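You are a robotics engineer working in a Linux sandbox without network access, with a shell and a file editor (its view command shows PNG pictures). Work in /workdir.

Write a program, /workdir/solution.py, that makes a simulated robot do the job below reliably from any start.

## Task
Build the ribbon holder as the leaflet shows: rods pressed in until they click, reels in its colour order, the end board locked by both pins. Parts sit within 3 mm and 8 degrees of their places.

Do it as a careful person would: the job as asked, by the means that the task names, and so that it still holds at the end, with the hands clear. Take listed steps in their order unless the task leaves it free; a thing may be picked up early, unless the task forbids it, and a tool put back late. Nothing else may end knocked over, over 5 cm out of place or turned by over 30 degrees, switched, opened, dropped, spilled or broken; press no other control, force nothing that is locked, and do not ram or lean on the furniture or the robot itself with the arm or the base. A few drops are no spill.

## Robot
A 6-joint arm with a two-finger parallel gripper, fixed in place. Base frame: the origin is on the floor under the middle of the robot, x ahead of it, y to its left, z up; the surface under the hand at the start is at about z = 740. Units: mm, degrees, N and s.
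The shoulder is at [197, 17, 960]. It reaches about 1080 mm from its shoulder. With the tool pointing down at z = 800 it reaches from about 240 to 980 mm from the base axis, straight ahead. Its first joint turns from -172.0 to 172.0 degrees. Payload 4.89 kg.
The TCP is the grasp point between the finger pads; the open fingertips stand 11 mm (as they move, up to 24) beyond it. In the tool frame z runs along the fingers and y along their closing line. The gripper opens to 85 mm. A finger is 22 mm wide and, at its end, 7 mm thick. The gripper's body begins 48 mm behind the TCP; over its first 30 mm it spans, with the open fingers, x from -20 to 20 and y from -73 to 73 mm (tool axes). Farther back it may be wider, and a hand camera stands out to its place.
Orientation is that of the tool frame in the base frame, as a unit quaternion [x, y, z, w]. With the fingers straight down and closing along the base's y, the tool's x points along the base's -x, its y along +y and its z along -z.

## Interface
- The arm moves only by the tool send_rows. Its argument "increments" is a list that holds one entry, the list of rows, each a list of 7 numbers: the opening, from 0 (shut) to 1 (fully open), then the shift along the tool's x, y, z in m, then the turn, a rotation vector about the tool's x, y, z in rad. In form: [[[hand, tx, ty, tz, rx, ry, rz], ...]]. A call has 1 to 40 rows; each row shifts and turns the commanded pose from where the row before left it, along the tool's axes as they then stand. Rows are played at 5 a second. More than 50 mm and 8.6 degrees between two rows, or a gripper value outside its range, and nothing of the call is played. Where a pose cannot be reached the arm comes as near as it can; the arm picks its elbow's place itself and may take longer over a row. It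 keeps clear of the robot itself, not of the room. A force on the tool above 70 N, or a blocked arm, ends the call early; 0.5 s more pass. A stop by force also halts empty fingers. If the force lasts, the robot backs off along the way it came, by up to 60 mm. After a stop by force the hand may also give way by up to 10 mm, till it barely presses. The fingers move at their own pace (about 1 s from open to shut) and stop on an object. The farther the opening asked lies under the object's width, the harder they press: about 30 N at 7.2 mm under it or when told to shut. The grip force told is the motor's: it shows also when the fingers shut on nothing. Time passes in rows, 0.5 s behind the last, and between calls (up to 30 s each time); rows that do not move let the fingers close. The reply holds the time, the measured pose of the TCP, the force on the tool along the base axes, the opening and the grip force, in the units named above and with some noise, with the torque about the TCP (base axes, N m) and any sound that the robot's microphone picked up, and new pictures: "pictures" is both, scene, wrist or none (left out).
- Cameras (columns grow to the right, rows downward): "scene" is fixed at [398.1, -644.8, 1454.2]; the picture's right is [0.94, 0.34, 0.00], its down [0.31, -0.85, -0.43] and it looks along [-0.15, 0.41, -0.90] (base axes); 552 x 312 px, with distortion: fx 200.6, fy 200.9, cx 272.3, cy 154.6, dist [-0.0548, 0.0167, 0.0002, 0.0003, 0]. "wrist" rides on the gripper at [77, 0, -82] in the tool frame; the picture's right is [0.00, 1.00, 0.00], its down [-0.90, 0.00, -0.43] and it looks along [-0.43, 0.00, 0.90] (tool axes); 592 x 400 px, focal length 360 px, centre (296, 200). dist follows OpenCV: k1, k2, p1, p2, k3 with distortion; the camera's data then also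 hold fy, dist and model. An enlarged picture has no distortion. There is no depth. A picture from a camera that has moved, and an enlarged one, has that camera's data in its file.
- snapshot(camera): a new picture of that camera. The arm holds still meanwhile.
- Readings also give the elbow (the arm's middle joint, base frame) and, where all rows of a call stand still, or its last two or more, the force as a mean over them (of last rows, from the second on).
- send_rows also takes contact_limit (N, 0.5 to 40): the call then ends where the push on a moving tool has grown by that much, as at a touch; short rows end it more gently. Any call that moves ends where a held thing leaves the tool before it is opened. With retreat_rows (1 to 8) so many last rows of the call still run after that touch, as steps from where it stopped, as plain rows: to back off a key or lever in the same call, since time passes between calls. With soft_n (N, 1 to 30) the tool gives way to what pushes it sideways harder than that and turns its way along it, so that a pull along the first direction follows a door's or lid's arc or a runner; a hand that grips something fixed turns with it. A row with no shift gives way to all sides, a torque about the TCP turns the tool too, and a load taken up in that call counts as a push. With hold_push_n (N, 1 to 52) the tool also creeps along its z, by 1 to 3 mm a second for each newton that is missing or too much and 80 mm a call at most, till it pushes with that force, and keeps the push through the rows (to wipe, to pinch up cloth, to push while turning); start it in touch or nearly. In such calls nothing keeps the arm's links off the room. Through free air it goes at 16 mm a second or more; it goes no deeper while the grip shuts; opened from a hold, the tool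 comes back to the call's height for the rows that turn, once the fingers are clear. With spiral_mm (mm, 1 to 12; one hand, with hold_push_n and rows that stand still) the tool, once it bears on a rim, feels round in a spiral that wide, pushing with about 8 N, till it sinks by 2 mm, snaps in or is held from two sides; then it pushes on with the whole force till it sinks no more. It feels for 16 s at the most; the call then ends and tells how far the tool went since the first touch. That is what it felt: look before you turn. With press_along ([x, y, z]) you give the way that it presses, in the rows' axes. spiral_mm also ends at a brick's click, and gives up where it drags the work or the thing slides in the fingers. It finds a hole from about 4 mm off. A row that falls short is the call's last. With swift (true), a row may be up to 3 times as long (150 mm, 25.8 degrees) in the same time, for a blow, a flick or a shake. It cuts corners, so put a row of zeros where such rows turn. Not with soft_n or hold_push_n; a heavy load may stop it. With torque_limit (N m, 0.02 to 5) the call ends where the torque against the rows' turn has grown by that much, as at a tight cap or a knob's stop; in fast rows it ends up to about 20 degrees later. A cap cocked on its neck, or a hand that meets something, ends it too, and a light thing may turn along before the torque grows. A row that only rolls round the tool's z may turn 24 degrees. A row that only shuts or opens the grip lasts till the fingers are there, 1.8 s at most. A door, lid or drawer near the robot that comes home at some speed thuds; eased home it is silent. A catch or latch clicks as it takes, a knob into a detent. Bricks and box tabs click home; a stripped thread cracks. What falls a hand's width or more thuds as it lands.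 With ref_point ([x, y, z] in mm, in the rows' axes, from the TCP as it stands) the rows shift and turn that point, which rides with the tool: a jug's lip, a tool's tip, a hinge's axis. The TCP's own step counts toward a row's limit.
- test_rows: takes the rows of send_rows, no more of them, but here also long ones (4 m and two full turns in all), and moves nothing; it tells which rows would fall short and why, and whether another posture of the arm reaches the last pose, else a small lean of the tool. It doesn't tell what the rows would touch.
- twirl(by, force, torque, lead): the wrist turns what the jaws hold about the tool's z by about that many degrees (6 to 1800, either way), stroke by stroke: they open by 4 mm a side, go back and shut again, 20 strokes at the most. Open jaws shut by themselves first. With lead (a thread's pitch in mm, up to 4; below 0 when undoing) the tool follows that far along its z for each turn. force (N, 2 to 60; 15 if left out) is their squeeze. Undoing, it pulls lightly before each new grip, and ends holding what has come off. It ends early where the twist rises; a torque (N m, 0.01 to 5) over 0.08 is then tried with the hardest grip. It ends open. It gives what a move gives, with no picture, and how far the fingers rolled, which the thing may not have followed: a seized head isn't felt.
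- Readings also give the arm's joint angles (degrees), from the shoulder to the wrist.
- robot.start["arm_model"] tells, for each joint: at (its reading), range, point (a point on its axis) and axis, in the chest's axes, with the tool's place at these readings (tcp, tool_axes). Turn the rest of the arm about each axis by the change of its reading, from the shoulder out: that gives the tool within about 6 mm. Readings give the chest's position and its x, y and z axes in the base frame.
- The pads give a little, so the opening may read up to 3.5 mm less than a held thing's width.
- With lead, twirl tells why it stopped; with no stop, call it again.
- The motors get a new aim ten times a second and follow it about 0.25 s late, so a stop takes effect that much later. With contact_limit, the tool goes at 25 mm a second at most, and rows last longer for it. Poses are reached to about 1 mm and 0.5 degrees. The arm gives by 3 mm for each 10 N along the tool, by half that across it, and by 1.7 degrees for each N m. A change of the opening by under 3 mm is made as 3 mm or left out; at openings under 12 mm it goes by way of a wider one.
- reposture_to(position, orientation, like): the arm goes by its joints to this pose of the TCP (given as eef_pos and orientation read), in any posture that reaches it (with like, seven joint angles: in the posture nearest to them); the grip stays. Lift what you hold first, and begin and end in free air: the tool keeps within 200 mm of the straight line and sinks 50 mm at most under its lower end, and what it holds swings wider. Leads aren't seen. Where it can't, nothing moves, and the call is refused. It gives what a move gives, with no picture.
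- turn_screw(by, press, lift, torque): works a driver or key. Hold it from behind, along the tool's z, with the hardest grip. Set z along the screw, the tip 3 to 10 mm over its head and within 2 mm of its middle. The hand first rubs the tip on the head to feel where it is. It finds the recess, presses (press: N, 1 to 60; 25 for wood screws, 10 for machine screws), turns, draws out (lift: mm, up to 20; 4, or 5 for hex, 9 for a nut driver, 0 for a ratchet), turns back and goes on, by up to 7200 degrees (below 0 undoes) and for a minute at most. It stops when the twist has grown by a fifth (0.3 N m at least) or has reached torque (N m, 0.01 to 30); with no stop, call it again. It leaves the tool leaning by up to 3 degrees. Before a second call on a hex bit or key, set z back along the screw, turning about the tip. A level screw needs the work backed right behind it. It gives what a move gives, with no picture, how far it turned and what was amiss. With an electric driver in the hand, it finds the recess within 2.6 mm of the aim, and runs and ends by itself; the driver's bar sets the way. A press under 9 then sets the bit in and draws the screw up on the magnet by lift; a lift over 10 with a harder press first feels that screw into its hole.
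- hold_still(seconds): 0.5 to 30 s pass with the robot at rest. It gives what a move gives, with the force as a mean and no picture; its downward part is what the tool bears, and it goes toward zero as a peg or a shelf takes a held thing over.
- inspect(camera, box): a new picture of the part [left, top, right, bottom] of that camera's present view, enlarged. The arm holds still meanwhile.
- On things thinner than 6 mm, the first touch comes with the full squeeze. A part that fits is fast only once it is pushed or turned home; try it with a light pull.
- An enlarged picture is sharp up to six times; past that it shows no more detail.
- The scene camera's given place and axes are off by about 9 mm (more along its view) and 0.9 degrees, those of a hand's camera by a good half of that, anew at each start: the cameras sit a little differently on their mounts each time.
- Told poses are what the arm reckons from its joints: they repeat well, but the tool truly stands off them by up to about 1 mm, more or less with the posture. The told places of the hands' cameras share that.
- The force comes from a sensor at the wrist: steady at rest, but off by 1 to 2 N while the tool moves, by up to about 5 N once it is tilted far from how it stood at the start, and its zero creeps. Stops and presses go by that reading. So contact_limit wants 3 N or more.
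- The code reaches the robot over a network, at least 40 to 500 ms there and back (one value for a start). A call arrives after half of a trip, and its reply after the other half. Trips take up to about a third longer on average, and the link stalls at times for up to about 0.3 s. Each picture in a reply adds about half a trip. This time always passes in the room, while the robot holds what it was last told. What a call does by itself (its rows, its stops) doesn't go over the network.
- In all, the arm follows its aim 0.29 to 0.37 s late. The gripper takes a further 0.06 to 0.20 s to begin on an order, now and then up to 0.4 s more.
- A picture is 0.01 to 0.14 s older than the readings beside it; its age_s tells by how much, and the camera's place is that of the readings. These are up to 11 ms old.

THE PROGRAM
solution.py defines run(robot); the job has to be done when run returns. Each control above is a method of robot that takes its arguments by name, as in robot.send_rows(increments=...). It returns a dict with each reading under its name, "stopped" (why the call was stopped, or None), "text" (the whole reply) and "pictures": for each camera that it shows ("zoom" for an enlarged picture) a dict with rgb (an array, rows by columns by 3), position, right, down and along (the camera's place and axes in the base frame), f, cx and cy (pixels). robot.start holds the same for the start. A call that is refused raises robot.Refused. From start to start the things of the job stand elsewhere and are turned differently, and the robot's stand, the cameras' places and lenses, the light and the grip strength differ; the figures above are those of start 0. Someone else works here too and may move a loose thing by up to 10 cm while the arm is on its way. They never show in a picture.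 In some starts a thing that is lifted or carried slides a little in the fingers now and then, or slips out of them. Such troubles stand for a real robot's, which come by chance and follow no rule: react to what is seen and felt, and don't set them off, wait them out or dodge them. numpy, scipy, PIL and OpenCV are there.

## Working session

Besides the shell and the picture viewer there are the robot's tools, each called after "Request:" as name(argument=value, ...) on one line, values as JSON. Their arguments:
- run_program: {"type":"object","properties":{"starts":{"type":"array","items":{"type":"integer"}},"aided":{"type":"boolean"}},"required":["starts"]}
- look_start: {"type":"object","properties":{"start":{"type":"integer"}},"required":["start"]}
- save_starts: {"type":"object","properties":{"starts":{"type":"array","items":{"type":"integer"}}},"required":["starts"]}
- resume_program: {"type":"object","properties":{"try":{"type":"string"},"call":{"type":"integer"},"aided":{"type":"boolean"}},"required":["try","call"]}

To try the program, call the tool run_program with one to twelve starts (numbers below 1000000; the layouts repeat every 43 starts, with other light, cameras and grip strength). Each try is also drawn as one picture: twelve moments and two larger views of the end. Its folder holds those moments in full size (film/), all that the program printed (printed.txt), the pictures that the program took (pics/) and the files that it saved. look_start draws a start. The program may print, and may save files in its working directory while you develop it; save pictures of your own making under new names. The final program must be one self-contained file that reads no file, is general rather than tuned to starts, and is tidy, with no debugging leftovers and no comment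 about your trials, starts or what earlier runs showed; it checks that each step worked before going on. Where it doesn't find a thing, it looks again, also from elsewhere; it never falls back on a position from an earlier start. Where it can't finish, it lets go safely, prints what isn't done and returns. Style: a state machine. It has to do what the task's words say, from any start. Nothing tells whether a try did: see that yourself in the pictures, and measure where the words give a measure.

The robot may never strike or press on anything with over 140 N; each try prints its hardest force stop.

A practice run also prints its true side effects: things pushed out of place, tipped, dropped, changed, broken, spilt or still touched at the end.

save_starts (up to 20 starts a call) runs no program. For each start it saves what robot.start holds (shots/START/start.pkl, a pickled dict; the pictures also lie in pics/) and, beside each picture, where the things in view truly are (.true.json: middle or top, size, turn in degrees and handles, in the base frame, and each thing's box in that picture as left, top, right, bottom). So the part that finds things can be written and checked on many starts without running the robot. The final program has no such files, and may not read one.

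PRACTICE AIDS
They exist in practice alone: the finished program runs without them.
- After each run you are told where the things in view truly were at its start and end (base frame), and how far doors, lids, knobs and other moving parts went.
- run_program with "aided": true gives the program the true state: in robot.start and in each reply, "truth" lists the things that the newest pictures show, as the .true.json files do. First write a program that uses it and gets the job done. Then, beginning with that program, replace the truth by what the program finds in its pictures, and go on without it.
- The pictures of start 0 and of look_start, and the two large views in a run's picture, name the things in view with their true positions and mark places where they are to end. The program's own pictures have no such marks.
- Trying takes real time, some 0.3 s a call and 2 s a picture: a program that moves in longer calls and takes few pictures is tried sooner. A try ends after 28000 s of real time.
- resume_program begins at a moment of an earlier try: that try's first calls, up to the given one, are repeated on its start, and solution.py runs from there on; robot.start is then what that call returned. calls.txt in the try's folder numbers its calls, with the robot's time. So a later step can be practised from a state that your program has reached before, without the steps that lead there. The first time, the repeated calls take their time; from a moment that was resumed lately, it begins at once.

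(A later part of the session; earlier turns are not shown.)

Request:
run_program(starts=[50311,61729,70457,83093,91871,104729,215447,326983,437011,548239,659431,770173])

```text
start 50311: the program ran to its end; ended at 502 s after 277 calls; force stops 0; side effects: none; picture: runs/037_start50311/film.png
truly, at the start (base frame, mm): locking pin middle [197.0, -558.0, 761.0], turned 110.0 degrees; locking pin middle [96.0, -615.0, 761.0], turned -163.0 degrees; end board middle [114.0, -348.0, 791.0], turned 165.0 degrees; red ribbon reel middle [734.0, -447.0, 776.0], turned 70.0 degrees; yellow ribbon reel middle [654.0, -339.0, 776.0], turned 70.0 degrees; green ribbon reel middle [793.0, -461.0, 776.0], turned 70.0 degrees; blue ribbon reel middle [724.0, -355.0, 776.0], turned 70.0 degrees; purple ribbon reel middle [615.0, -421.0, 776.0], turned 70.0 degrees; orange ribbon reel middle [794.0, -371.0, 776.0], turned 70.0 degrees; pink ribbon reel middle [676.0, -435.0, 776.0], turned 70.0 degrees; holder rod middle [223.0, -320.0, 771.0], turned -17.0 degrees; holder rod middle [210.0, -371.0, 771.0], turned -17.0 degrees; rod rest middle [184.0, -366.0, 755.0], turned 165.0 degrees
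truly, at the end (base frame, mm): locking pin middle [372.0, -537.0, 764.0], turned 109.0 degrees; locking pin middle [372.0, -413.0, 764.0], turned -163.0 degrees; end board middle [388.0, -475.0, 790.0], turned 0.0 degrees; red ribbon reel middle [486.0, -437.0, 791.0], turned -89.0 degrees; yellow ribbon reel middle [460.0, -437.0, 791.0], turned -88.0 degrees; green ribbon reel middle [434.0, -437.0, 791.0], turned -88.0 degrees; blue ribbon reel middle [408.0, -437.0, 791.0], turned -89.0 degrees; purple ribbon reel middle [482.0, -513.0, 791.0], turned 90.0 degrees; orange ribbon reel middle [447.0, -513.0, 791.0], turned -78.0 degrees; pink ribbon reel middle [411.0, -513.0, 791.0], turned 90.0 degrees; holder rod middle [443.0, -437.0, 792.0], turned -88.0 degrees; holder rod middle [443.0, -513.0, 792.0], turned -81.0 degrees; rod rest middle [184.0, -366.0, 755.0], turned 165.0 degrees; ribbon holder leaflet middle [535.0, -762.0, 873.0], turned -176.0 degrees; reel cradle middle [714.0, -398.0, 748.0], turned 167.0 degrees
The ribbon holder is built.

start 61729: the program ran to its end; ended at 451 s after 264 calls; force stops 0; side effects: none; picture: runs/037_start61729/film.png
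truly, at the start (base frame, mm): locking pin middle [500.0, 313.0, 761.0], turned -105.0 degrees; locking pin middle [623.0, 225.0, 761.0], turned -5.0 degrees; end board middle [331.0, 68.0, 791.0], turned -104.0 degrees; red ribbon reel middle [495.0, 782.0, 776.0], turned 177.0 degrees; yellow ribbon reel middle [415.0, 674.0, 776.0], turned 177.0 degrees; green ribbon reel middle [491.0, 842.0, 776.0], turned 177.0 degrees; blue ribbon reel middle [409.0, 746.0, 776.0], turned 177.0 degrees; purple ribbon reel middle [504.0, 660.0, 776.0], turned 177.0 degrees; orange ribbon reel middle [404.0, 818.0, 776.0], turned 177.0 degrees; pink ribbon reel middle [499.0, 723.0, 776.0], turned 177.0 degrees; holder rod middle [302.0, 176.0, 771.0], turned 74.0 degrees; holder rod middle [352.0, 164.0, 771.0], turned 74.0 degrees; ribbon holder leaflet middle [672.0, 537.0, 873.0], turned -93.0 degrees; rod rest middle [348.0, 138.0, 755.0], turned -104.0 degrees
truly, at the end (base frame, mm): locking pin middle [487.0, 422.0, 764.0], turned -105.0 degrees; locking pin middle [363.0, 422.0, 764.0], turned -5.0 degrees; end board middle [424.0, 439.0, 790.0], turned 90.0 degrees; red ribbon reel middle [387.0, 536.0, 791.0], turned 2.0 degrees; yellow ribbon reel middle [387.0, 510.0, 791.0], turned 0.0 degrees; green ribbon reel middle [387.0, 483.0, 791.0], turned 7.0 degrees; blue ribbon reel middle [387.0, 457.0, 791.0], turned 7.0 degrees; purple ribbon reel middle [463.0, 531.0, 791.0], turned 1.0 degrees; orange ribbon reel middle [463.0, 497.0, 791.0], turned 1.0 degrees; pink ribbon reel middle [463.0, 462.0, 791.0], turned 1.0 degrees; holder rod middle [387.0, 493.0, 792.0], turned 8.0 degrees; holder rod middle [463.0, 493.0, 792.0], turned 1.0 degrees; rod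 rest middle [348.0, 138.0, 755.0], turned -104.0 degrees; ribbon holder leaflet middle [672.0, 537.0, 873.0], turned -93.0 degrees; reel cradle middle [453.0, 749.0, 748.0], turned -86.0 degrees
The ribbon holder is built.

start 70457: the program ran to its end; ended at 492 s after 264 calls; force stops 0; side effects: none; picture: runs/037_start70457/film.png
truly, at the start (base frame, mm): locking pin middle [181.0, -557.0, 766.0], turned 157.0 degrees; locking pin middle [135.0, -537.0, 766.0], turned 157.0 degrees; end board middle [81.0, -450.0, 791.0], turned 157.0 degrees; red ribbon reel middle [701.0, -562.0, 776.0], turned 80.0 degrees; yellow ribbon reel middle [603.0, -469.0, 776.0], turned 80.0 degrees; green ribbon reel middle [761.0, -565.0, 776.0], turned 80.0 degrees; blue ribbon reel middle [675.0, -473.0, 776.0], turned 80.0 degrees; purple ribbon reel middle [579.0, -556.0, 776.0], turned 80.0 degrees; orange ribbon reel middle [747.0, -476.0, 776.0], turned 80.0 degrees; pink ribbon reel middle [642.0, -559.0, 776.0], turned 80.0 degrees; holder rod middle [193.0, -440.0, 771.0], turned -24.0 degrees; holder rod middle [172.0, -488.0, 771.0], turned -24.0 degrees; reel cradle middle [673.0, -517.0, 748.0], turned 177.0 degrees; rod rest middle [147.0, -479.0, 755.0], turned 157.0 degrees; ribbon holder leaflet middle [490.0, -796.0, 873.0], turned -175.0 degrees
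truly, at the end (base frame, mm): locking pin middle [372.0, -587.0, 764.0], turned 157.0 degrees; locking pin middle [372.0, -463.0, 764.0], turned 157.0 degrees; end board middle [387.0, -524.0, 790.0], turned 0.0 degrees; red ribbon reel middle [486.0, -487.0, 791.0], turned -89.0 degrees; yellow ribbon reel middle [460.0, -487.0, 791.0], turned -86.0 degrees; green ribbon reel middle [434.0, -487.0, 791.0], turned -86.0 degrees; blue ribbon reel middle [407.0, -487.0, 791.0], turned -89.0 degrees; purple ribbon reel middle [482.0, -563.0, 791.0], turned 75.0 degrees; orange ribbon reel middle [446.0, -563.0, 791.0], turned 89.0 degrees; pink ribbon reel middle [412.0, -563.0, 791.0], turned 89.0 degrees; holder rod middle [443.0, -487.0, 792.0], turned -86.0 degrees; holder rod middle [443.0, -563.0, 792.0], turned 59.0 degrees; rod rest middle [147.0, -479.0, 755.0], turned 157.0 degrees; ribbon holder leaflet middle [490.0, -796.0, 873.0], turned -175.0 degrees; reel cradle middle [673.0, -517.0, 748.0], turned 177.0 degrees
The ribbon holder is built.

start 83093: the program ran to its end; ended at 453 s after 262 calls; force stops 0; side effects: none; picture: runs/037_start83093/film.png
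truly, at the start (base frame, mm): locking pin middle [583.0, 169.0, 761.0], turned 14.0 degrees; locking pin middle [460.0, 181.0, 766.0], turned -111.0 degrees; end board middle [376.0, 122.0, 791.0], turned -111.0 degrees; red ribbon reel middle [387.0, 736.0, 776.0], turned 161.0 degrees; yellow ribbon reel middle [280.0, 654.0, 776.0], turned 161.0 degrees; green ribbon reel middle [398.0, 795.0, 776.0], turned 161.0 degrees; blue ribbon reel middle [294.0, 724.0, 776.0], turned 161.0 degrees; purple ribbon reel middle [363.0, 617.0, 776.0], turned 161.0 degrees; orange ribbon reel middle [309.0, 795.0, 776.0], turned 161.0 degrees; pink ribbon reel middle [375.0, 679.0, 776.0], turned 161.0 degrees; holder rod middle [360.0, 234.0, 771.0], turned 68.0 degrees; holder rod middle [409.0, 215.0, 771.0], turned 68.0 degrees; ribbon holder leaflet middle [685.0, 500.0, 873.0], turned -95.0 degrees; reel cradle middle [338.0, 716.0, 748.0], turned -101.0 degrees; rod rest middle [401.0, 190.0, 755.0], turned -111.0 degrees
truly, at the end (base frame, mm): locking pin middle [487.0, 372.0, 764.0], turned 14.0 degrees; locking pin middle [363.0, 372.0, 764.0], turned -111.0 degrees; end board middle [425.0, 389.0, 790.0], turned -90.0 degrees; red ribbon reel middle [387.0, 486.0, 791.0], turned 1.0 degrees; yellow ribbon reel middle [387.0, 460.0, 791.0], turned 0.0 degrees; green ribbon reel middle [387.0, 434.0, 791.0], turned 1.0 degrees; blue ribbon reel middle [387.0, 408.0, 791.0], turned 161.0 degrees; purple ribbon reel middle [463.0, 482.0, 791.0], turned 179.0 degrees; orange ribbon reel middle [463.0, 448.0, 791.0], turned 180.0 degrees; pink ribbon reel middle [463.0, 411.0, 791.0], turned 180.0 degrees; holder rod middle [387.0, 444.0, 792.0], turned 164.0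 degrees; holder rod middle [463.0, 444.0, 792.0], turned 1.0 degrees; rod rest middle [401.0, 190.0, 755.0], turned -111.0 degrees; ribbon holder leaflet middle [685.0, 500.0, 873.0], turned -95.0 degrees; reel cradle middle [338.0, 716.0, 748.0], turned -101.0 degrees
The ribbon holder is built.

start 91871: the program ran to its end; ended at 438 s after 259 calls; force stops 0; side effects: none; picture: runs/037_start91871/film.png
truly, at the start (base frame, mm): locking pin middle [181.0, -557.0, 766.0], turned 157.0 degrees; locking pin middle [135.0, -537.0, 766.0], turned 157.0 degrees; end board middle [81.0, -450.0, 791.0], turned 157.0 degrees; red ribbon reel middle [701.0, -562.0, 776.0], turned 80.0 degrees; yellow ribbon reel middle [603.0, -469.0, 776.0], turned 80.0 degrees; green ribbon reel middle [761.0, -565.0, 776.0], turned 80.0 degrees; blue ribbon reel middle [675.0, -473.0, 776.0], turned 80.0 degrees; purple ribbon reel middle [579.0, -556.0, 776.0], turned 80.0 degrees; orange ribbon reel middle [747.0, -476.0, 776.0], turned 80.0 degrees; pink ribbon reel middle [642.0, -559.0, 776.0], turned 80.0 degrees; holder rod middle [193.0, -440.0, 771.0], turned -24.0 degrees; holder rod middle [172.0, -488.0, 771.0], turned -24.0 degrees
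truly, at the end (base frame, mm): locking pin middle [372.0, -587.0, 764.0], turned 157.0 degrees; locking pin middle [372.0, -463.0, 764.0], turned 157.0 degrees; end board middle [389.0, -526.0, 790.0], turned 0.0 degrees; red ribbon reel middle [486.0, -487.0, 791.0], turned -90.0 degrees; yellow ribbon reel middle [460.0, -487.0, 791.0], turned 89.0 degrees; green ribbon reel middle [433.0, -487.0, 791.0], turned 89.0 degrees; blue ribbon reel middle [408.0, -487.0, 791.0], turned 77.0 degrees; purple ribbon reel middle [482.0, -563.0, 791.0], turned 89.0 degrees; orange ribbon reel middle [447.0, -563.0, 791.0], turned 89.0 degrees; pink ribbon reel middle [412.0, -563.0, 791.0], turned 88.0 degrees; holder rod middle [443.0, -487.0, 792.0], turned 89.0 degrees; holder rod middle [443.0, -563.0, 792.0], turned 84.0 degrees; rod rest middle [148.0, -478.0, 755.0], turned 157.0 degrees; ribbon holder leaflet middle [490.0, -796.0, 873.0], turned -175.0 degrees; reel cradle middle [673.0, -517.0, 748.0], turned 177.0 degrees
The ribbon holder is built.

start 104729: the program ran to its end; ended at 489 s after 286 calls; force stops 0; side effects: none; picture: runs/037_start104729/film.png
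truly, at the start (base frame, mm): locking pin middle [500.0, 313.0, 761.0], turned -105.0 degrees; locking pin middle [623.0, 225.0, 761.0], turned -5.0 degrees; end board middle [331.0, 68.0, 791.0], turned -104.0 degrees; red ribbon reel middle [495.0, 782.0, 776.0], turned 177.0 degrees; yellow ribbon reel middle [415.0, 674.0, 776.0], turned 177.0 degrees; green ribbon reel middle [491.0, 842.0, 776.0], turned 177.0 degrees; blue ribbon reel middle [409.0, 746.0, 776.0], turned 177.0 degrees; purple ribbon reel middle [504.0, 660.0, 776.0], turned 177.0 degrees; orange ribbon reel middle [404.0, 818.0, 776.0], turned 177.0 degrees; pink ribbon reel middle [499.0, 723.0, 776.0], turned 177.0 degrees; holder rod middle [302.0, 176.0, 771.0], turned 74.0 degrees; holder rod middle [352.0, 164.0, 771.0], turned 74.0 degrees
truly, at the end (base frame, mm): locking pin middle [487.0, 422.0, 764.0], turned -105.0 degrees; locking pin middle [363.0, 422.0, 764.0], turned -4.0 degrees; end board middle [425.0, 438.0, 790.0], turned -90.0 degrees; red ribbon reel middle [387.0, 536.0, 791.0], turned 4.0 degrees; yellow ribbon reel middle [387.0, 510.0, 791.0], turned 1.0 degrees; green ribbon reel middle [387.0, 483.0, 791.0], turned 0.0 degrees; blue ribbon reel middle [387.0, 457.0, 791.0], turned 3.0 degrees; purple ribbon reel middle [463.0, 532.0, 791.0], turned 180.0 degrees; orange ribbon reel middle [463.0, 496.0, 791.0], turned 179.0 degrees; pink ribbon reel middle [463.0, 461.0, 791.0], turned 4.0 degrees; holder rod middle [387.0, 493.0, 792.0], turned 4.0 degrees; holder rod middle [463.0, 493.0, 792.0], turned 1.0 degrees; rod rest middle [348.0, 138.0, 755.0], turned -104.0 degrees; ribbon holder leaflet middle [672.0, 537.0, 873.0], turned -93.0 degrees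; reel cradle middle [453.0, 749.0, 748.0], turned -86.0 degrees
The ribbon holder is built.

start 215447: the program ran to its end; ended at 457 s after 261 calls; force stops 0; side effects: none; picture: runs/037_start215447/film.png
truly, at the start (base frame, mm): locking pin middle [583.0, 169.0, 761.0], turned 14.0 degrees; locking pin middle [460.0, 181.0, 766.0], turned -111.0 degrees; end board middle [376.0, 122.0, 791.0], turned -111.0 degrees; red ribbon reel middle [387.0, 736.0, 776.0], turned 161.0 degrees; yellow ribbon reel middle [280.0, 654.0, 776.0], turned 161.0 degrees; green ribbon reel middle [398.0, 795.0, 776.0], turned 161.0 degrees; blue ribbon reel middle [294.0, 724.0, 776.0], turned 161.0 degrees; purple ribbon reel middle [363.0, 617.0, 776.0], turned 161.0 degrees; orange ribbon reel middle [309.0, 795.0, 776.0], turned 161.0 degrees; pink ribbon reel middle [375.0, 679.0, 776.0], turned 161.0 degrees; holder rod middle [360.0, 234.0, 771.0], turned 68.0 degrees; holder rod middle [409.0, 215.0, 771.0], turned 68.0 degrees
truly, at the end (base frame, mm): locking pin middle [487.0, 372.0, 764.0], turned 14.0 degrees; locking pin middle [363.0, 372.0, 764.0], turned -111.0 degrees; end board middle [424.0, 388.0, 790.0], turned -90.0 degrees; red ribbon reel middle [386.0, 486.0, 791.0], turned 168.0 degrees; yellow ribbon reel middle [387.0, 460.0, 791.0], turned 1.0 degrees; green ribbon reel middle [387.0, 433.0, 791.0], turned 0.0 degrees; blue ribbon reel middle [386.0, 407.0, 791.0], turned 178.0 degrees; purple ribbon reel middle [463.0, 482.0, 791.0], turned 179.0 degrees; orange ribbon reel middle [463.0, 447.0, 791.0], turned 165.0 degrees; pink ribbon reel middle [463.0, 412.0, 791.0], turned 179.0 degrees; holder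 rod middle [387.0, 444.0, 792.0], turned 178.0 degrees; holder rod middle [463.0, 444.0, 792.0], turned 163.0 degrees; rod rest middle [401.0, 190.0, 755.0], turned -111.0 degrees; ribbon holder leaflet middle [685.0, 500.0, 873.0], turned -95.0 degrees; reel cradle middle [338.0, 716.0, 748.0], turned -101.0 degrees
The ribbon holder is built.

start 326983: the program ran to its end; ended at 491 s after 270 calls; force stops 0; side effects: none; picture: runs/037_start326983/film.png
truly, at the start (base frame, mm): locking pin middle [443.0, 457.0, 761.0], turned -3.0 degrees; locking pin middle [406.0, 251.0, 766.0], turned -125.0 degrees; end board middle [310.0, 216.0, 791.0], turned -125.0 degrees; red ribbon reel middle [416.0, 857.0, 776.0], turned 168.0 degrees; yellow ribbon reel middle [320.0, 763.0, 776.0], turned 168.0 degrees; green ribbon reel middle [421.0, 917.0, 776.0], turned 168.0 degrees; blue ribbon reel middle [326.0, 835.0, 776.0], turned 168.0 degrees; purple ribbon reel middle [406.0, 736.0, 776.0], turned 168.0 degrees; orange ribbon reel middle [332.0, 907.0, 776.0], turned 168.0 degrees; pink ribbon reel middle [411.0, 799.0, 776.0], turned 168.0 degrees; holder rod middle [323.0, 328.0, 771.0], turned 53.0 degrees; holder rod middle [365.0, 298.0, 771.0], turned 53.0 degrees; rod rest middle [351.0, 275.0, 755.0], turned -125.0 degrees
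truly, at the end (base frame, mm): locking pin middle [487.0, 522.0, 764.0], turned -2.0 degrees; locking pin middle [363.0, 522.0, 764.0], turned -125.0 degrees; end board middle [425.0, 538.0, 790.0], turned -89.0 degrees; red ribbon reel middle [387.0, 637.0, 791.0], turned 177.0 degrees; yellow ribbon reel middle [386.0, 610.0, 791.0], turned 177.0 degrees; green ribbon reel middle [386.0, 584.0, 791.0], turned 1.0 degrees; blue ribbon reel middle [386.0, 557.0, 791.0], turned 1.0 degrees; purple ribbon reel middle [463.0, 632.0, 791.0], turned 180.0 degrees; orange ribbon reel middle [463.0, 597.0, 791.0], turned 179.0 degrees; pink ribbon reel middle [463.0, 562.0, 791.0], turned 153.0 degrees; holder rod middle [387.0, 594.0, 792.0], turned 177.0 degrees; holder rod middle [463.0, 594.0, 792.0], turned 83.0 degrees; rod rest middle [352.0, 275.0, 755.0], turned -125.0 degrees; ribbon holder leaflet middle [627.0, 665.0, 873.0], turned -94.0 degrees; reel cradle middle [370.0, 831.0, 748.0], turned -95.0 degrees
The ribbon holder is built.

start 437011: the program ran to its end; ended at 493 s after 260 calls; force stops 0; side effects: none; picture: runs/037_start437011/film.png
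truly, at the start (base frame, mm): locking pin middle [446.0, -584.0, 761.0], turned -28.0 degrees; locking pin middle [266.0, -624.0, 761.0], turned 95.0 degrees; end board middle [218.0, -484.0, 791.0], turned 176.0 degrees; red ribbon reel middle [889.0, -435.0, 776.0], turned 86.0 degrees; yellow ribbon reel middle [781.0, -354.0, 776.0], turned 86.0 degrees; green ribbon reel middle [948.0, -431.0, 776.0], turned 86.0 degrees; blue ribbon reel middle [853.0, -349.0, 776.0], turned 86.0 degrees; purple ribbon reel middle [767.0, -443.0, 776.0], turned 86.0 degrees; orange ribbon reel middle [924.0, -344.0, 776.0], turned 86.0 degrees; pink ribbon reel middle [830.0, -439.0, 776.0], turned 86.0 degrees; holder rod middle [320.0, -438.0, 771.0], turned -6.0 degrees; holder rod middle [316.0, -490.0, 771.0], turned -6.0 degrees; rod rest middle [290.0, -490.0, 755.0], turned 176.0 degrees
truly, at the end (base frame, mm): locking pin middle [522.0, -587.0, 764.0], turned -27.0 degrees; locking pin middle [522.0, -463.0, 764.0], turned 94.0 degrees; end board middle [538.0, -525.0, 790.0], turned 0.0 degrees; red ribbon reel middle [636.0, -487.0, 791.0], turned 85.0 degrees; yellow ribbon reel middle [610.0, -487.0, 791.0], turned 85.0 degrees; green ribbon reel middle [583.0, -487.0, 791.0], turned -89.0 degrees; blue ribbon reel middle [557.0, -487.0, 791.0], turned -90.0 degrees; purple ribbon reel middle [632.0, -563.0, 791.0], turned 89.0 degrees; orange ribbon reel middle [596.0, -563.0, 791.0], turned -68.0 degrees; pink ribbon reel middle [561.0, -563.0, 791.0], turned 89.0 degrees; holder rod middle [593.0, -487.0, 792.0], turned 86.0 degrees; holder rod middle [593.0, -563.0, 792.0], turned -78.0 degrees; rod rest middle [290.0, -490.0, 755.0], turned 176.0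 degrees; ribbon holder leaflet middle [608.0, -820.0, 873.0], turned 167.0 degrees; reel cradle middle [856.0, -393.0, 748.0], turned -176.0 degrees
The ribbon holder is built.

start 548239: the program ran to its end; ended at 475 s after 280 calls; force stops 0; side effects: none; picture: runs/037_start548239/film.png
truly, at the start (base frame, mm): locking pin middle [285.0, -574.0, 761.0], turned 20.0 degrees; locking pin middle [104.0, -614.0, 766.0], turned -179.0 degrees; end board middle [19.0, -557.0, 791.0], turned -179.0 degrees; red ribbon reel middle [723.0, -456.0, 776.0], turned 76.0 degrees; yellow ribbon reel middle [631.0, -357.0, 776.0], turned 76.0 degrees; green ribbon reel middle [782.0, -463.0, 776.0], turned 76.0 degrees; blue ribbon reel middle [703.0, -365.0, 776.0], turned 76.0 degrees; purple ribbon reel middle [602.0, -442.0, 776.0], turned 76.0 degrees; orange ribbon reel middle [774.0, -373.0, 776.0], turned 76.0 degrees; pink ribbon reel middle [664.0, -449.0, 776.0], turned 76.0 degrees; holder rod middle [117.0, -502.0, 771.0], turned -1.0 degrees; holder rod middle [118.0, -554.0, 771.0], turned -1.0 degrees
truly, at the end (base frame, mm): locking pin middle [372.0, -587.0, 764.0], turned 21.0 degrees; locking pin middle [372.0, -463.0, 764.0], turned -180.0 degrees; end board middle [388.0, -525.0, 790.0], turned 0.0 degrees; red ribbon reel middle [486.0, -487.0, 791.0], turned -90.0 degrees; yellow ribbon reel middle [460.0, -487.0, 791.0], turned 84.0 degrees; green ribbon reel middle [433.0, -487.0, 791.0], turned -88.0 degrees; blue ribbon reel middle [407.0, -487.0, 791.0], turned -83.0 degrees; purple ribbon reel middle [482.0, -563.0, 791.0], turned 85.0 degrees; orange ribbon reel middle [447.0, -563.0, 791.0],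 turned 90.0 degrees; pink ribbon reel middle [412.0, -563.0, 791.0], turned 86.0 degrees; holder rod middle [443.0, -487.0, 792.0], turned 85.0 degrees; holder rod middle [443.0, -563.0, 792.0], turned 86.0 degrees; rod rest middle [91.0, -556.0, 755.0], turned -179.0 degrees; reel cradle middle [698.0, -409.0, 748.0], turned 173.0 degrees; ribbon holder leaflet middle [524.0, -818.0, 873.0], turned -165.0 degrees
The ribbon holder is built.

start 659431: the program ran to its end; ended at 529 s after 265 calls; force stops 0; side effects: none; picture: runs/037_start659431/film.png
truly, at the start (base frame, mm): locking pin middle [629.0, 260.0, 761.0], turned 26.0 degrees; locking pin middle [467.0, 185.0, 766.0], turned -80.0 degrees; end board middle [424.0, 92.0, 791.0], turned -80.0 degrees; red ribbon reel middle [425.0, 808.0, 776.0], turned -165.0 degrees; yellow ribbon reel middle [384.0, 680.0, 776.0], turned -165.0 degrees; green ribbon reel middle [402.0, 863.0, 776.0], turned -165.0 degrees; blue ribbon reel middle [356.0, 746.0, 776.0], turned -165.0 degrees; purple ribbon reel middle [473.0, 696.0, 776.0], turned -165.0 degrees; orange ribbon reel middle [328.0, 812.0, 776.0], turned -165.0 degrees; pink ribbon reel middle [448.0, 754.0, 776.0], turned -165.0 degrees; holder rod middle [354.0, 180.0, 771.0], turned 98.0 degrees; holder rod middle [406.0, 189.0, 771.0], turned 98.0 degrees; rod rest middle [412.0, 163.0, 755.0], turned -80.0 degrees
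truly, at the end (base frame, mm): locking pin middle [487.0, 422.0, 764.0], turned -19.0 degrees; locking pin middle [363.0, 422.0, 764.0], turned -81.0 degrees; end board middle [424.0, 438.0, 790.0], turned -90.0 degrees; red ribbon reel middle [387.0, 536.0, 791.0], turned 171.0 degrees; yellow ribbon reel middle [387.0, 510.0, 791.0], turned 161.0 degrees; green ribbon reel middle [387.0, 483.0, 791.0], turned 5.0 degrees; blue ribbon reel middle [387.0, 457.0, 791.0], turned 160.0 degrees; purple ribbon reel middle [463.0, 531.0, 791.0], turned 179.0 degrees; orange ribbon reel middle [463.0, 496.0, 791.0], turned 179.0 degrees; pink ribbon reel middle [463.0, 461.0, 791.0], turned 179.0 degrees; holder rod middle [387.0, 493.0, 792.0], turned 167.0 degrees; holder rod middle [463.0, 493.0, 792.0], turned 179.0 degrees; rod rest middle [412.0, 163.0, 755.0], turned -80.0 degrees; ribbon holder leaflet middle [662.0, 511.0, 873.0], turned -93.0 degrees; reel cradle middle [397.0, 763.0, 748.0], turned -67.0 degrees
The ribbon holder is built.

start 770173: the program ran to its end; ended at 2890 s after 1408 calls; force stops 0; side effects: none; picture: runs/037_start770173/film.png
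truly, at the start (base frame, mm): locking pin middle [241.0, -489.0, 761.0], turned -150.0 degrees; locking pin middle [248.0, -654.0, 761.0], turned -146.0 degrees; end board middle [-2.0, -504.0, 791.0], turned 178.0 degrees; red ribbon reel middle [672.0, -581.0, 776.0], turned 63.0 degrees; yellow ribbon reel middle [605.0, -464.0, 776.0], turned 63.0 degrees; green ribbon reel middle [729.0, -601.0, 776.0], turned 63.0 degrees; blue ribbon reel middle [673.0, -488.0, 776.0], turned 63.0 degrees; purple ribbon reel middle [557.0, -541.0, 776.0], turned 63.0 degrees; orange ribbon reel middle [741.0, -512.0, 776.0], turned 63.0 degrees; pink ribbon reel middle [616.0, -562.0, 776.0], turned 63.0 degrees; holder rod middle [98.0, -453.0, 771.0], turned -4.0 degrees; holder rod middle [96.0, -505.0, 771.0], turned -4.0 degrees; rod rest middle [70.0, -506.0, 755.0], turned 178.0 degrees
truly, at the end (base frame, mm): locking pin middle [322.0, -637.0, 764.0], turned -151.0 degrees; locking pin middle [322.0, -513.0, 764.0], turned -42.0 degrees; end board middle [341.0, -576.0, 790.0], turned -179.0 degrees; red ribbon reel middle [436.0, -537.0, 791.0], turned -90.0 degrees; yellow ribbon reel middle [410.0, -537.0, 791.0], turned -89.0 degrees; green ribbon reel middle [385.0, -537.0, 791.0], turned -90.0 degrees; blue ribbon reel middle [359.0, -537.0, 791.0], turned -62.0 degrees; purple ribbon reel middle [431.0, -613.0, 791.0], turned -79.0 degrees; orange ribbon reel middle [398.0, -613.0, 791.0], turned -80.0 degrees; pink ribbon reel middle [364.0, -613.0, 791.0], turned 90.0 degrees; holder rod middle [393.0, -537.0, 792.0], turned -65.0 degrees; holder rod middle [393.0, -613.0, 792.0], turned -81.0 degrees; rod rest middle [69.0, -508.0, 755.0], turned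 178.0 degrees; ribbon holder leaflet middle [289.0, -874.0, 873.0], turned 179.0 degrees; reel cradle middle [658.0, -532.0, 748.0], turned 161.0 degrees
The ribbon holder is built.
```

```bash
cd /workdir && ls runs/037_start770173 && cat runs/037_start770173/printed.txt && head -5 runs/037_start770173/calls.txt && wc -l runs/037_start770173/calls.txt && for d in runs/037_*; do echo $d $(grep -c -i -E "left the tool|slip" $d/calls.txt) $(grep -c -i "thud" $d/calls.txt); done; ls runs/037_start770173/pics | wc -l
```

```text
calls.txt
film
film.png
pics
printed.txt
solution.py
The ribbon holder is built.
1 0.2 s test_rows
2 3.0 s send_rows
3 3.6 s test_rows
4 5.8 s send_rows
5 6.5 s test_rows
1408 runs/037_start770173/calls.txt
runs/037_start104729 0 0
runs/037_start215447 0 0
runs/037_start326983 0 0
runs/037_start437011 0 0
runs/037_start50311 0 0
runs/037_start548239 0 0
runs/037_start61729 0 0
runs/037_start659431 0 0
runs/037_start70457 0 0
runs/037_start770173 0 0
runs/037_start83093 0 0
runs/037_start91871 0 0
366
```

View /workdir/runs/037_start770173/film.png

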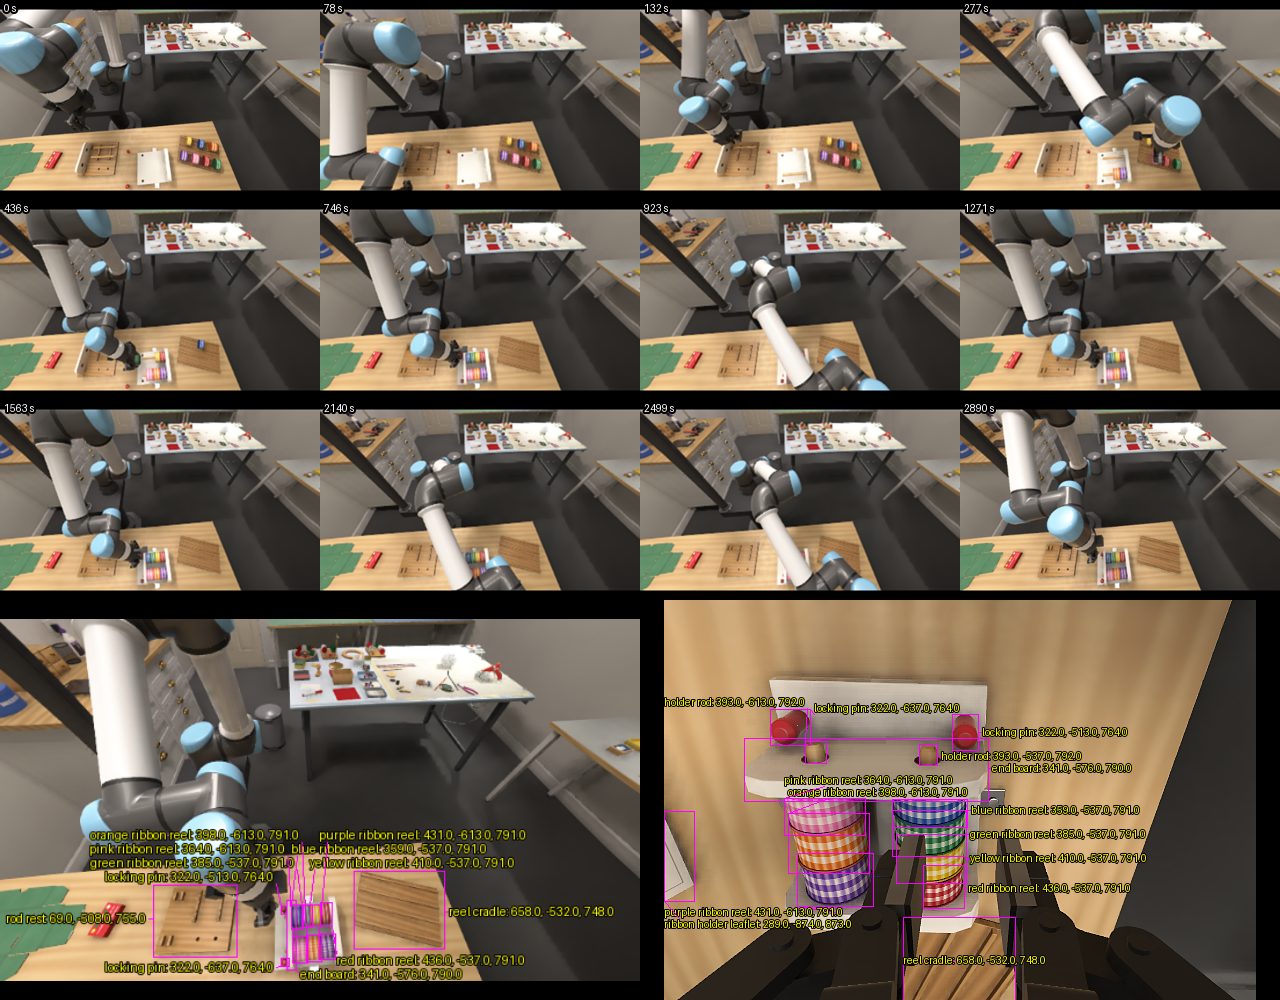

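```bash
cd /workdir && python3 -c "
for s in [50311, 61729, 70457, 83093, 91871, 104729, 215447, 326983, 437011, 548239, 659431, 770173]: print(s, s%43, end='; ')"; echo; awk '{print $4}' runs/037_start770173/calls.txt | sort | uniq -c; grep -v -E "(send_rows|test_rows)$" runs/037_start770173/calls.txt | head -60 | tr '\n' ';'; echo; ls runs/037_start770173/pics | tr '\n' ' ' | cut -c1-3000; cat tmp/tail.py
```

```text
50311 1; 61729 24; 70457 23; 83093 17; 91871 23; 104729 24; 215447 17; 326983 11; 437011 2; 548239 32; 659431 26; 770173 0; 
   1190 send_rows
    218 test_rows

000_scene.json 000_scene.png 000_wrist.json 000_wrist.png 002_wrist.json 002_wrist.png 004_wrist.json 004_wrist.png 007_wrist.json 007_wrist.png 009_wrist.json 009_wrist.png 012_wrist.json 012_wrist.png 014_wrist.json 014_wrist.png 017_wrist.json 017_wrist.png 019_wrist.json 019_wrist.png 022_wrist.json 022_wrist.png 024_wrist.json 024_wrist.png 027_wrist.json 027_wrist.png 030_wrist.json 030_wrist.png 032_wrist.json 032_wrist.png 035_wrist.json 035_wrist.png 043_wrist.json 043_wrist.png 052_wrist.json 052_wrist.png 064_wrist.json 064_wrist.png 067_wrist.json 067_wrist.png 075_wrist.json 075_wrist.png 085_wrist.json 085_wrist.png 087_wrist.json 087_wrist.png 090_wrist.json 090_wrist.png 097_wrist.json 097_wrist.png 1003_wrist.json 1003_wrist.png 1018_wrist.json 1018_wrist.png 1034_wrist.json 1034_wrist.png 1049_wrist.json 1049_wrist.png 1059_wrist.json 1059_wrist.png 1061_wrist.json 1061_wrist.png 1067_wrist.json 1067_wrist.png 1083_wrist.json 1083_wrist.png 1098_wrist.json 1098_wrist.png 109_wrist.json 109_wrist.png 1111_wrist.json 1111_wrist.png 111_wrist.json 111_wrist.png 1120_wrist.json 1120_wrist.png 1122_wrist.json 1122_wrist.png 1129_wrist.json 1129_wrist.png 1144_wrist.json 1144_wrist.png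 114_wrist.json 114_wrist.png 1157_wrist.json 1157_wrist.png 116_wrist.json 116_wrist.png 1171_wrist.json 1171_wrist.png 1182_wrist.json 1182_wrist.png 1184_wrist.json 1184_wrist.png 118_wrist.json 118_wrist.png 1190_wrist.json 1190_wrist.png 1205_wrist.json 1205_wrist.png 121_wrist.json 121_wrist.png 1220_wrist.json 1220_wrist.png 1235_wrist.json 1235_wrist.png 123_wrist.json 123_wrist.png 1245_wrist.json 1245_wrist.png 1247_wrist.json 1247_wrist.png 1253_wrist.json 1253_wrist.png 1267_wrist.json 1267_wrist.png 1282_wrist.json 1282_wrist.png 1295_wrist.json 1295_wrist.png 1306_wrist.json 1306_wrist.png 1308_wrist.json 1308_wrist.png 130_wrist.json 130_wrist.png 1314_wrist.json 1314_wrist.png 1329_wrist.json 1329_wrist.png 1344_wrist.json 1344_wrist.png 1357_wrist.json 1357_wrist.png 1367_wrist.json 1367_wrist.png 1369_wrist.json 1369_wrist.png 1375_wrist.json 1375_wrist.png 1390_wrist.json 1390_wrist.png 1403_wrist.json 1403_wrist.png 1418_wrist.json 1418_wrist.png 1429_wrist.json 1429_wrist.png 1431_wrist.json 1431_wrist.png 1437_wrist.json 1437_wrist.png 144_wrist.json 144_wrist.png 1451_wrist.json 1451_wrist.png 1465_wrist.json 1465_wrist.png 147_wrist.json 147_wrist.png 1482_wrist.json 1482_wrist.png 149_wrist.json 149_wrist.png 156_wrist.json 156_wrist.png 166_wrist.json 166_wrist.png 168_wrist.json 168_wrist.png 170_wrist.json 170_wrist.png 173_wrist.json 173_wrist.png 175_wrist.json 175_wrist.png 177_wrist.json 177_wrist.png 180_wrist.json 180_wrist.png 186_wrist.json 186_wrist.png 197_wrist.json 197_wrist.png 200_wrist.json 200_wrist.png 202_wrist.json 202_wrist.png 203_wrist.json 203_wrist.png 209_wrist.json 209_wrist.png 221_wrist.json 221_wrist.png 223_wrist.json 223_wrist.png 225_wrist.json 225_wrist.png 231_wrist.json 231_wrist.png 242_wris


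# ---- development only
import pickle, time, re
np.set_printoptions(suppress=True, linewidth=200, precision=1)
_LOG = []; _out = open('trace.txt', 'w')
def say(*a):
    print(*a, file=_out, flush=True)
_run = run
def run(robot):
    job = Job(robot); now = {'state': ''}
    def traced(name):
        f = getattr(Job, name)
        def g(self):
            now['state'] = name; t0 = time.process_time()
            say(f"[{self.arm.reply['time_s']:.0f}s c{calls[0]}] {name} {self.step.name if self.step else ''}")
            try:
                return f(self)
            except Exception as e:
                say('   EXC', type(e).__name__, self.arm.stopped, self.arm.heard); raise
        g.__name__ = name
        setattr(Job, name, g)
    calls = [0]
    for n in ('send_rows', 'test_rows', 'snapshot', 'inspect', 'hold_still'):
        def wrapped(f=getattr(robot, n), n=n, **k):
            calls[0] += 1
            r = f(**k)
            if n == 'send_rows' and (r.get('stopped') or 'heard' in r['text'] or 'contact_limit' in k or 'hold_push_n' in k):
                H = job.room.holder if job.room else Pose()
                say('     rows', len(k['increments'][0]), 'lim', k.get('contact_limit'), 'tcp', H.local(r['eef_pos']), 'off', None if job.held is None or job.mounting is None or job.site is None else job.site.local((Pose(r['eef_pos'], Rotation.from_quat(r['orientation']).as_matrix()) * job.held).p) - job.mounting.p, 'F', np.array(r['ft_force']) @ H.R, 'w', r['gripper_width'], (r.get('stopped') or '')[:70], [l for l in r['text'].splitlines() if l.startswith(('heard', 'spiral', 'felt'))])
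            if n == 'test_rows' and r.get('would fall short'):
                say('     refused', str(r.get('would fall short'))[:150], 'of', len(k['increments'][0]))
            return r
        setattr(robot, n, wrapped)
    import inspect as _i
    for name, f in list(vars(Job).items()):
        if callable(f) and len(_i.signature(f).parameters) == 1 and name not in ('run', 'shot', 'hand', 'grasps', '__init__', 'off_place', 'release', 'places', 'still_there'):
            traced(name)
    _shot = Job.shot
    def shot(self):
        r = self.arm.reply; p = dict(r['pictures']['wrist']); p['rgb'] = cv2.imencode('.png', p['rgb'])[1]
        room = self.room
        _LOG.append(dict(tag=now['state'], step=self.step.name if self.step else '', pic=p, eef=r['eef_pos'], quat=r['orientation'], width=r['gripper_width'], truth=r.get('truth'), call=calls[0],
                         mount=(self.lens.mount.p, self.lens.mount.R), balance=self.lens.balance, held=None if self.held is None else (self.held.p, self.held.R),
                         holder=room and (room.holder.p, room.holder.R), things=room and [(t.shape.kind, t.shape.colour, t.pose.p, t.pose.R, t in room.mounted) for t in room.loose + room.mounted]))
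        return _shot(self)
    Job.shot = shot
    def truth_near(p, kind):
        ts = [t for t in job.arm.reply.get('truth') or [] if kind in t['name'].split() and 'rest' not in t['name'] and 'cradle' not in t['name']]
        if not ts: return ''
        t = min(ts, key=lambda t: np.linalg.norm(np.array(t['centre']) - p))
        return f"true-est {(np.array(t['centre']) - p) @ job.room.holder.R} tilt {t['tilt']}"
    _confirm = Room.confirm
    def confirm(self, thing, shot):
        b = thing.pose; ok = _confirm(self, thing, shot)
        say('     confirm', ok, thing.shape.kind, self.holder.local(thing.pose.p), 'moved', np.round(b.gap(thing.pose), 1), 'axis', (thing.pose.R[:, 0] @ self.holder.R * 57.3), truth_near(thing.pose.p, thing.shape.kind))
        return ok
    Room.confirm = confirm
    _discover = Room.discover
    def discover(self, shape, shots, fallen=False):
        t = _discover(self, shape, shots, fallen)
        say('     discover', shape.kind, shape.colour, t and (self.holder.local(t.pose.p), len(t.shots), (t.pose.R[:, 0] @ self.holder.R * 57.3)), truth_near(t.pose.p, shape.kind) if t and fallen else '')
        return t
    Room.discover = discover
    _nr = Room.note_rest
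    def nr(self, board, shots):
        _nr(self, board, shots)
        say('     rest', self.rest and (self.holder.local(self.rest.p), round(wrap(heading(self.rest.R[:, 0]) - heading(self.holder.R[:, 0])))), [(self.rest.local(t.pose.p), len(t.shots)) for t in self.loose if t.shape is ROD])
    Room.note_rest = nr
    _fih = globals()['find_in_hand']
    def fih(*a):
        r = _fih(*a); now['share'] = r[0]; return r
    globals()['find_in_hand'] = fih
    _take = Job.take
    def take(self):
        g = self.grasp; t = self.thing.pose * g.tool
        say('     grasp', 'mounts' if g.mounts else 'NOTE pinch', g.on, g.wide, 'tcp', self.room.holder.local(t.p), 'z', t.R[:, 2] @ self.room.holder.R * 10, 'y', t.R[:, 1] @ self.room.holder.R * 10)
        return _take(self)
    Job.take = take
    _measure = Job.measure
    def measure(self, shot):
        b = self.held; r = _measure(self, shot)
        say('     measure', np.round(now['share'], 2), 'shift', self.held.p - b.p, 'turn', np.degrees(rotvec_of(self.held.R @ b.R.T)), 'holder', self.room.holder.local((self.site or self.room.holder).at((100, 0, 30))) - (100, 0, 30), 'w', self.arm.width, truth_near((shot.tool * self.held).p, self.thing.shape.kind))
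        return r
    Job.measure = measure
    _sp = Room.stands_proud
    def sp(self, step, shot):
        r = _sp(self, step, shot)
        say('     proud', r if r is None else round(r, 1), truth_near(self.holder.at(step.place.p), step.shape.kind))
        return r
    Room.stands_proud = sp
    try:
        job.run()
    finally:
        pickle.dump(_LOG, open('log.pkl', 'wb'))
        say('cpu', time.process_time())
```

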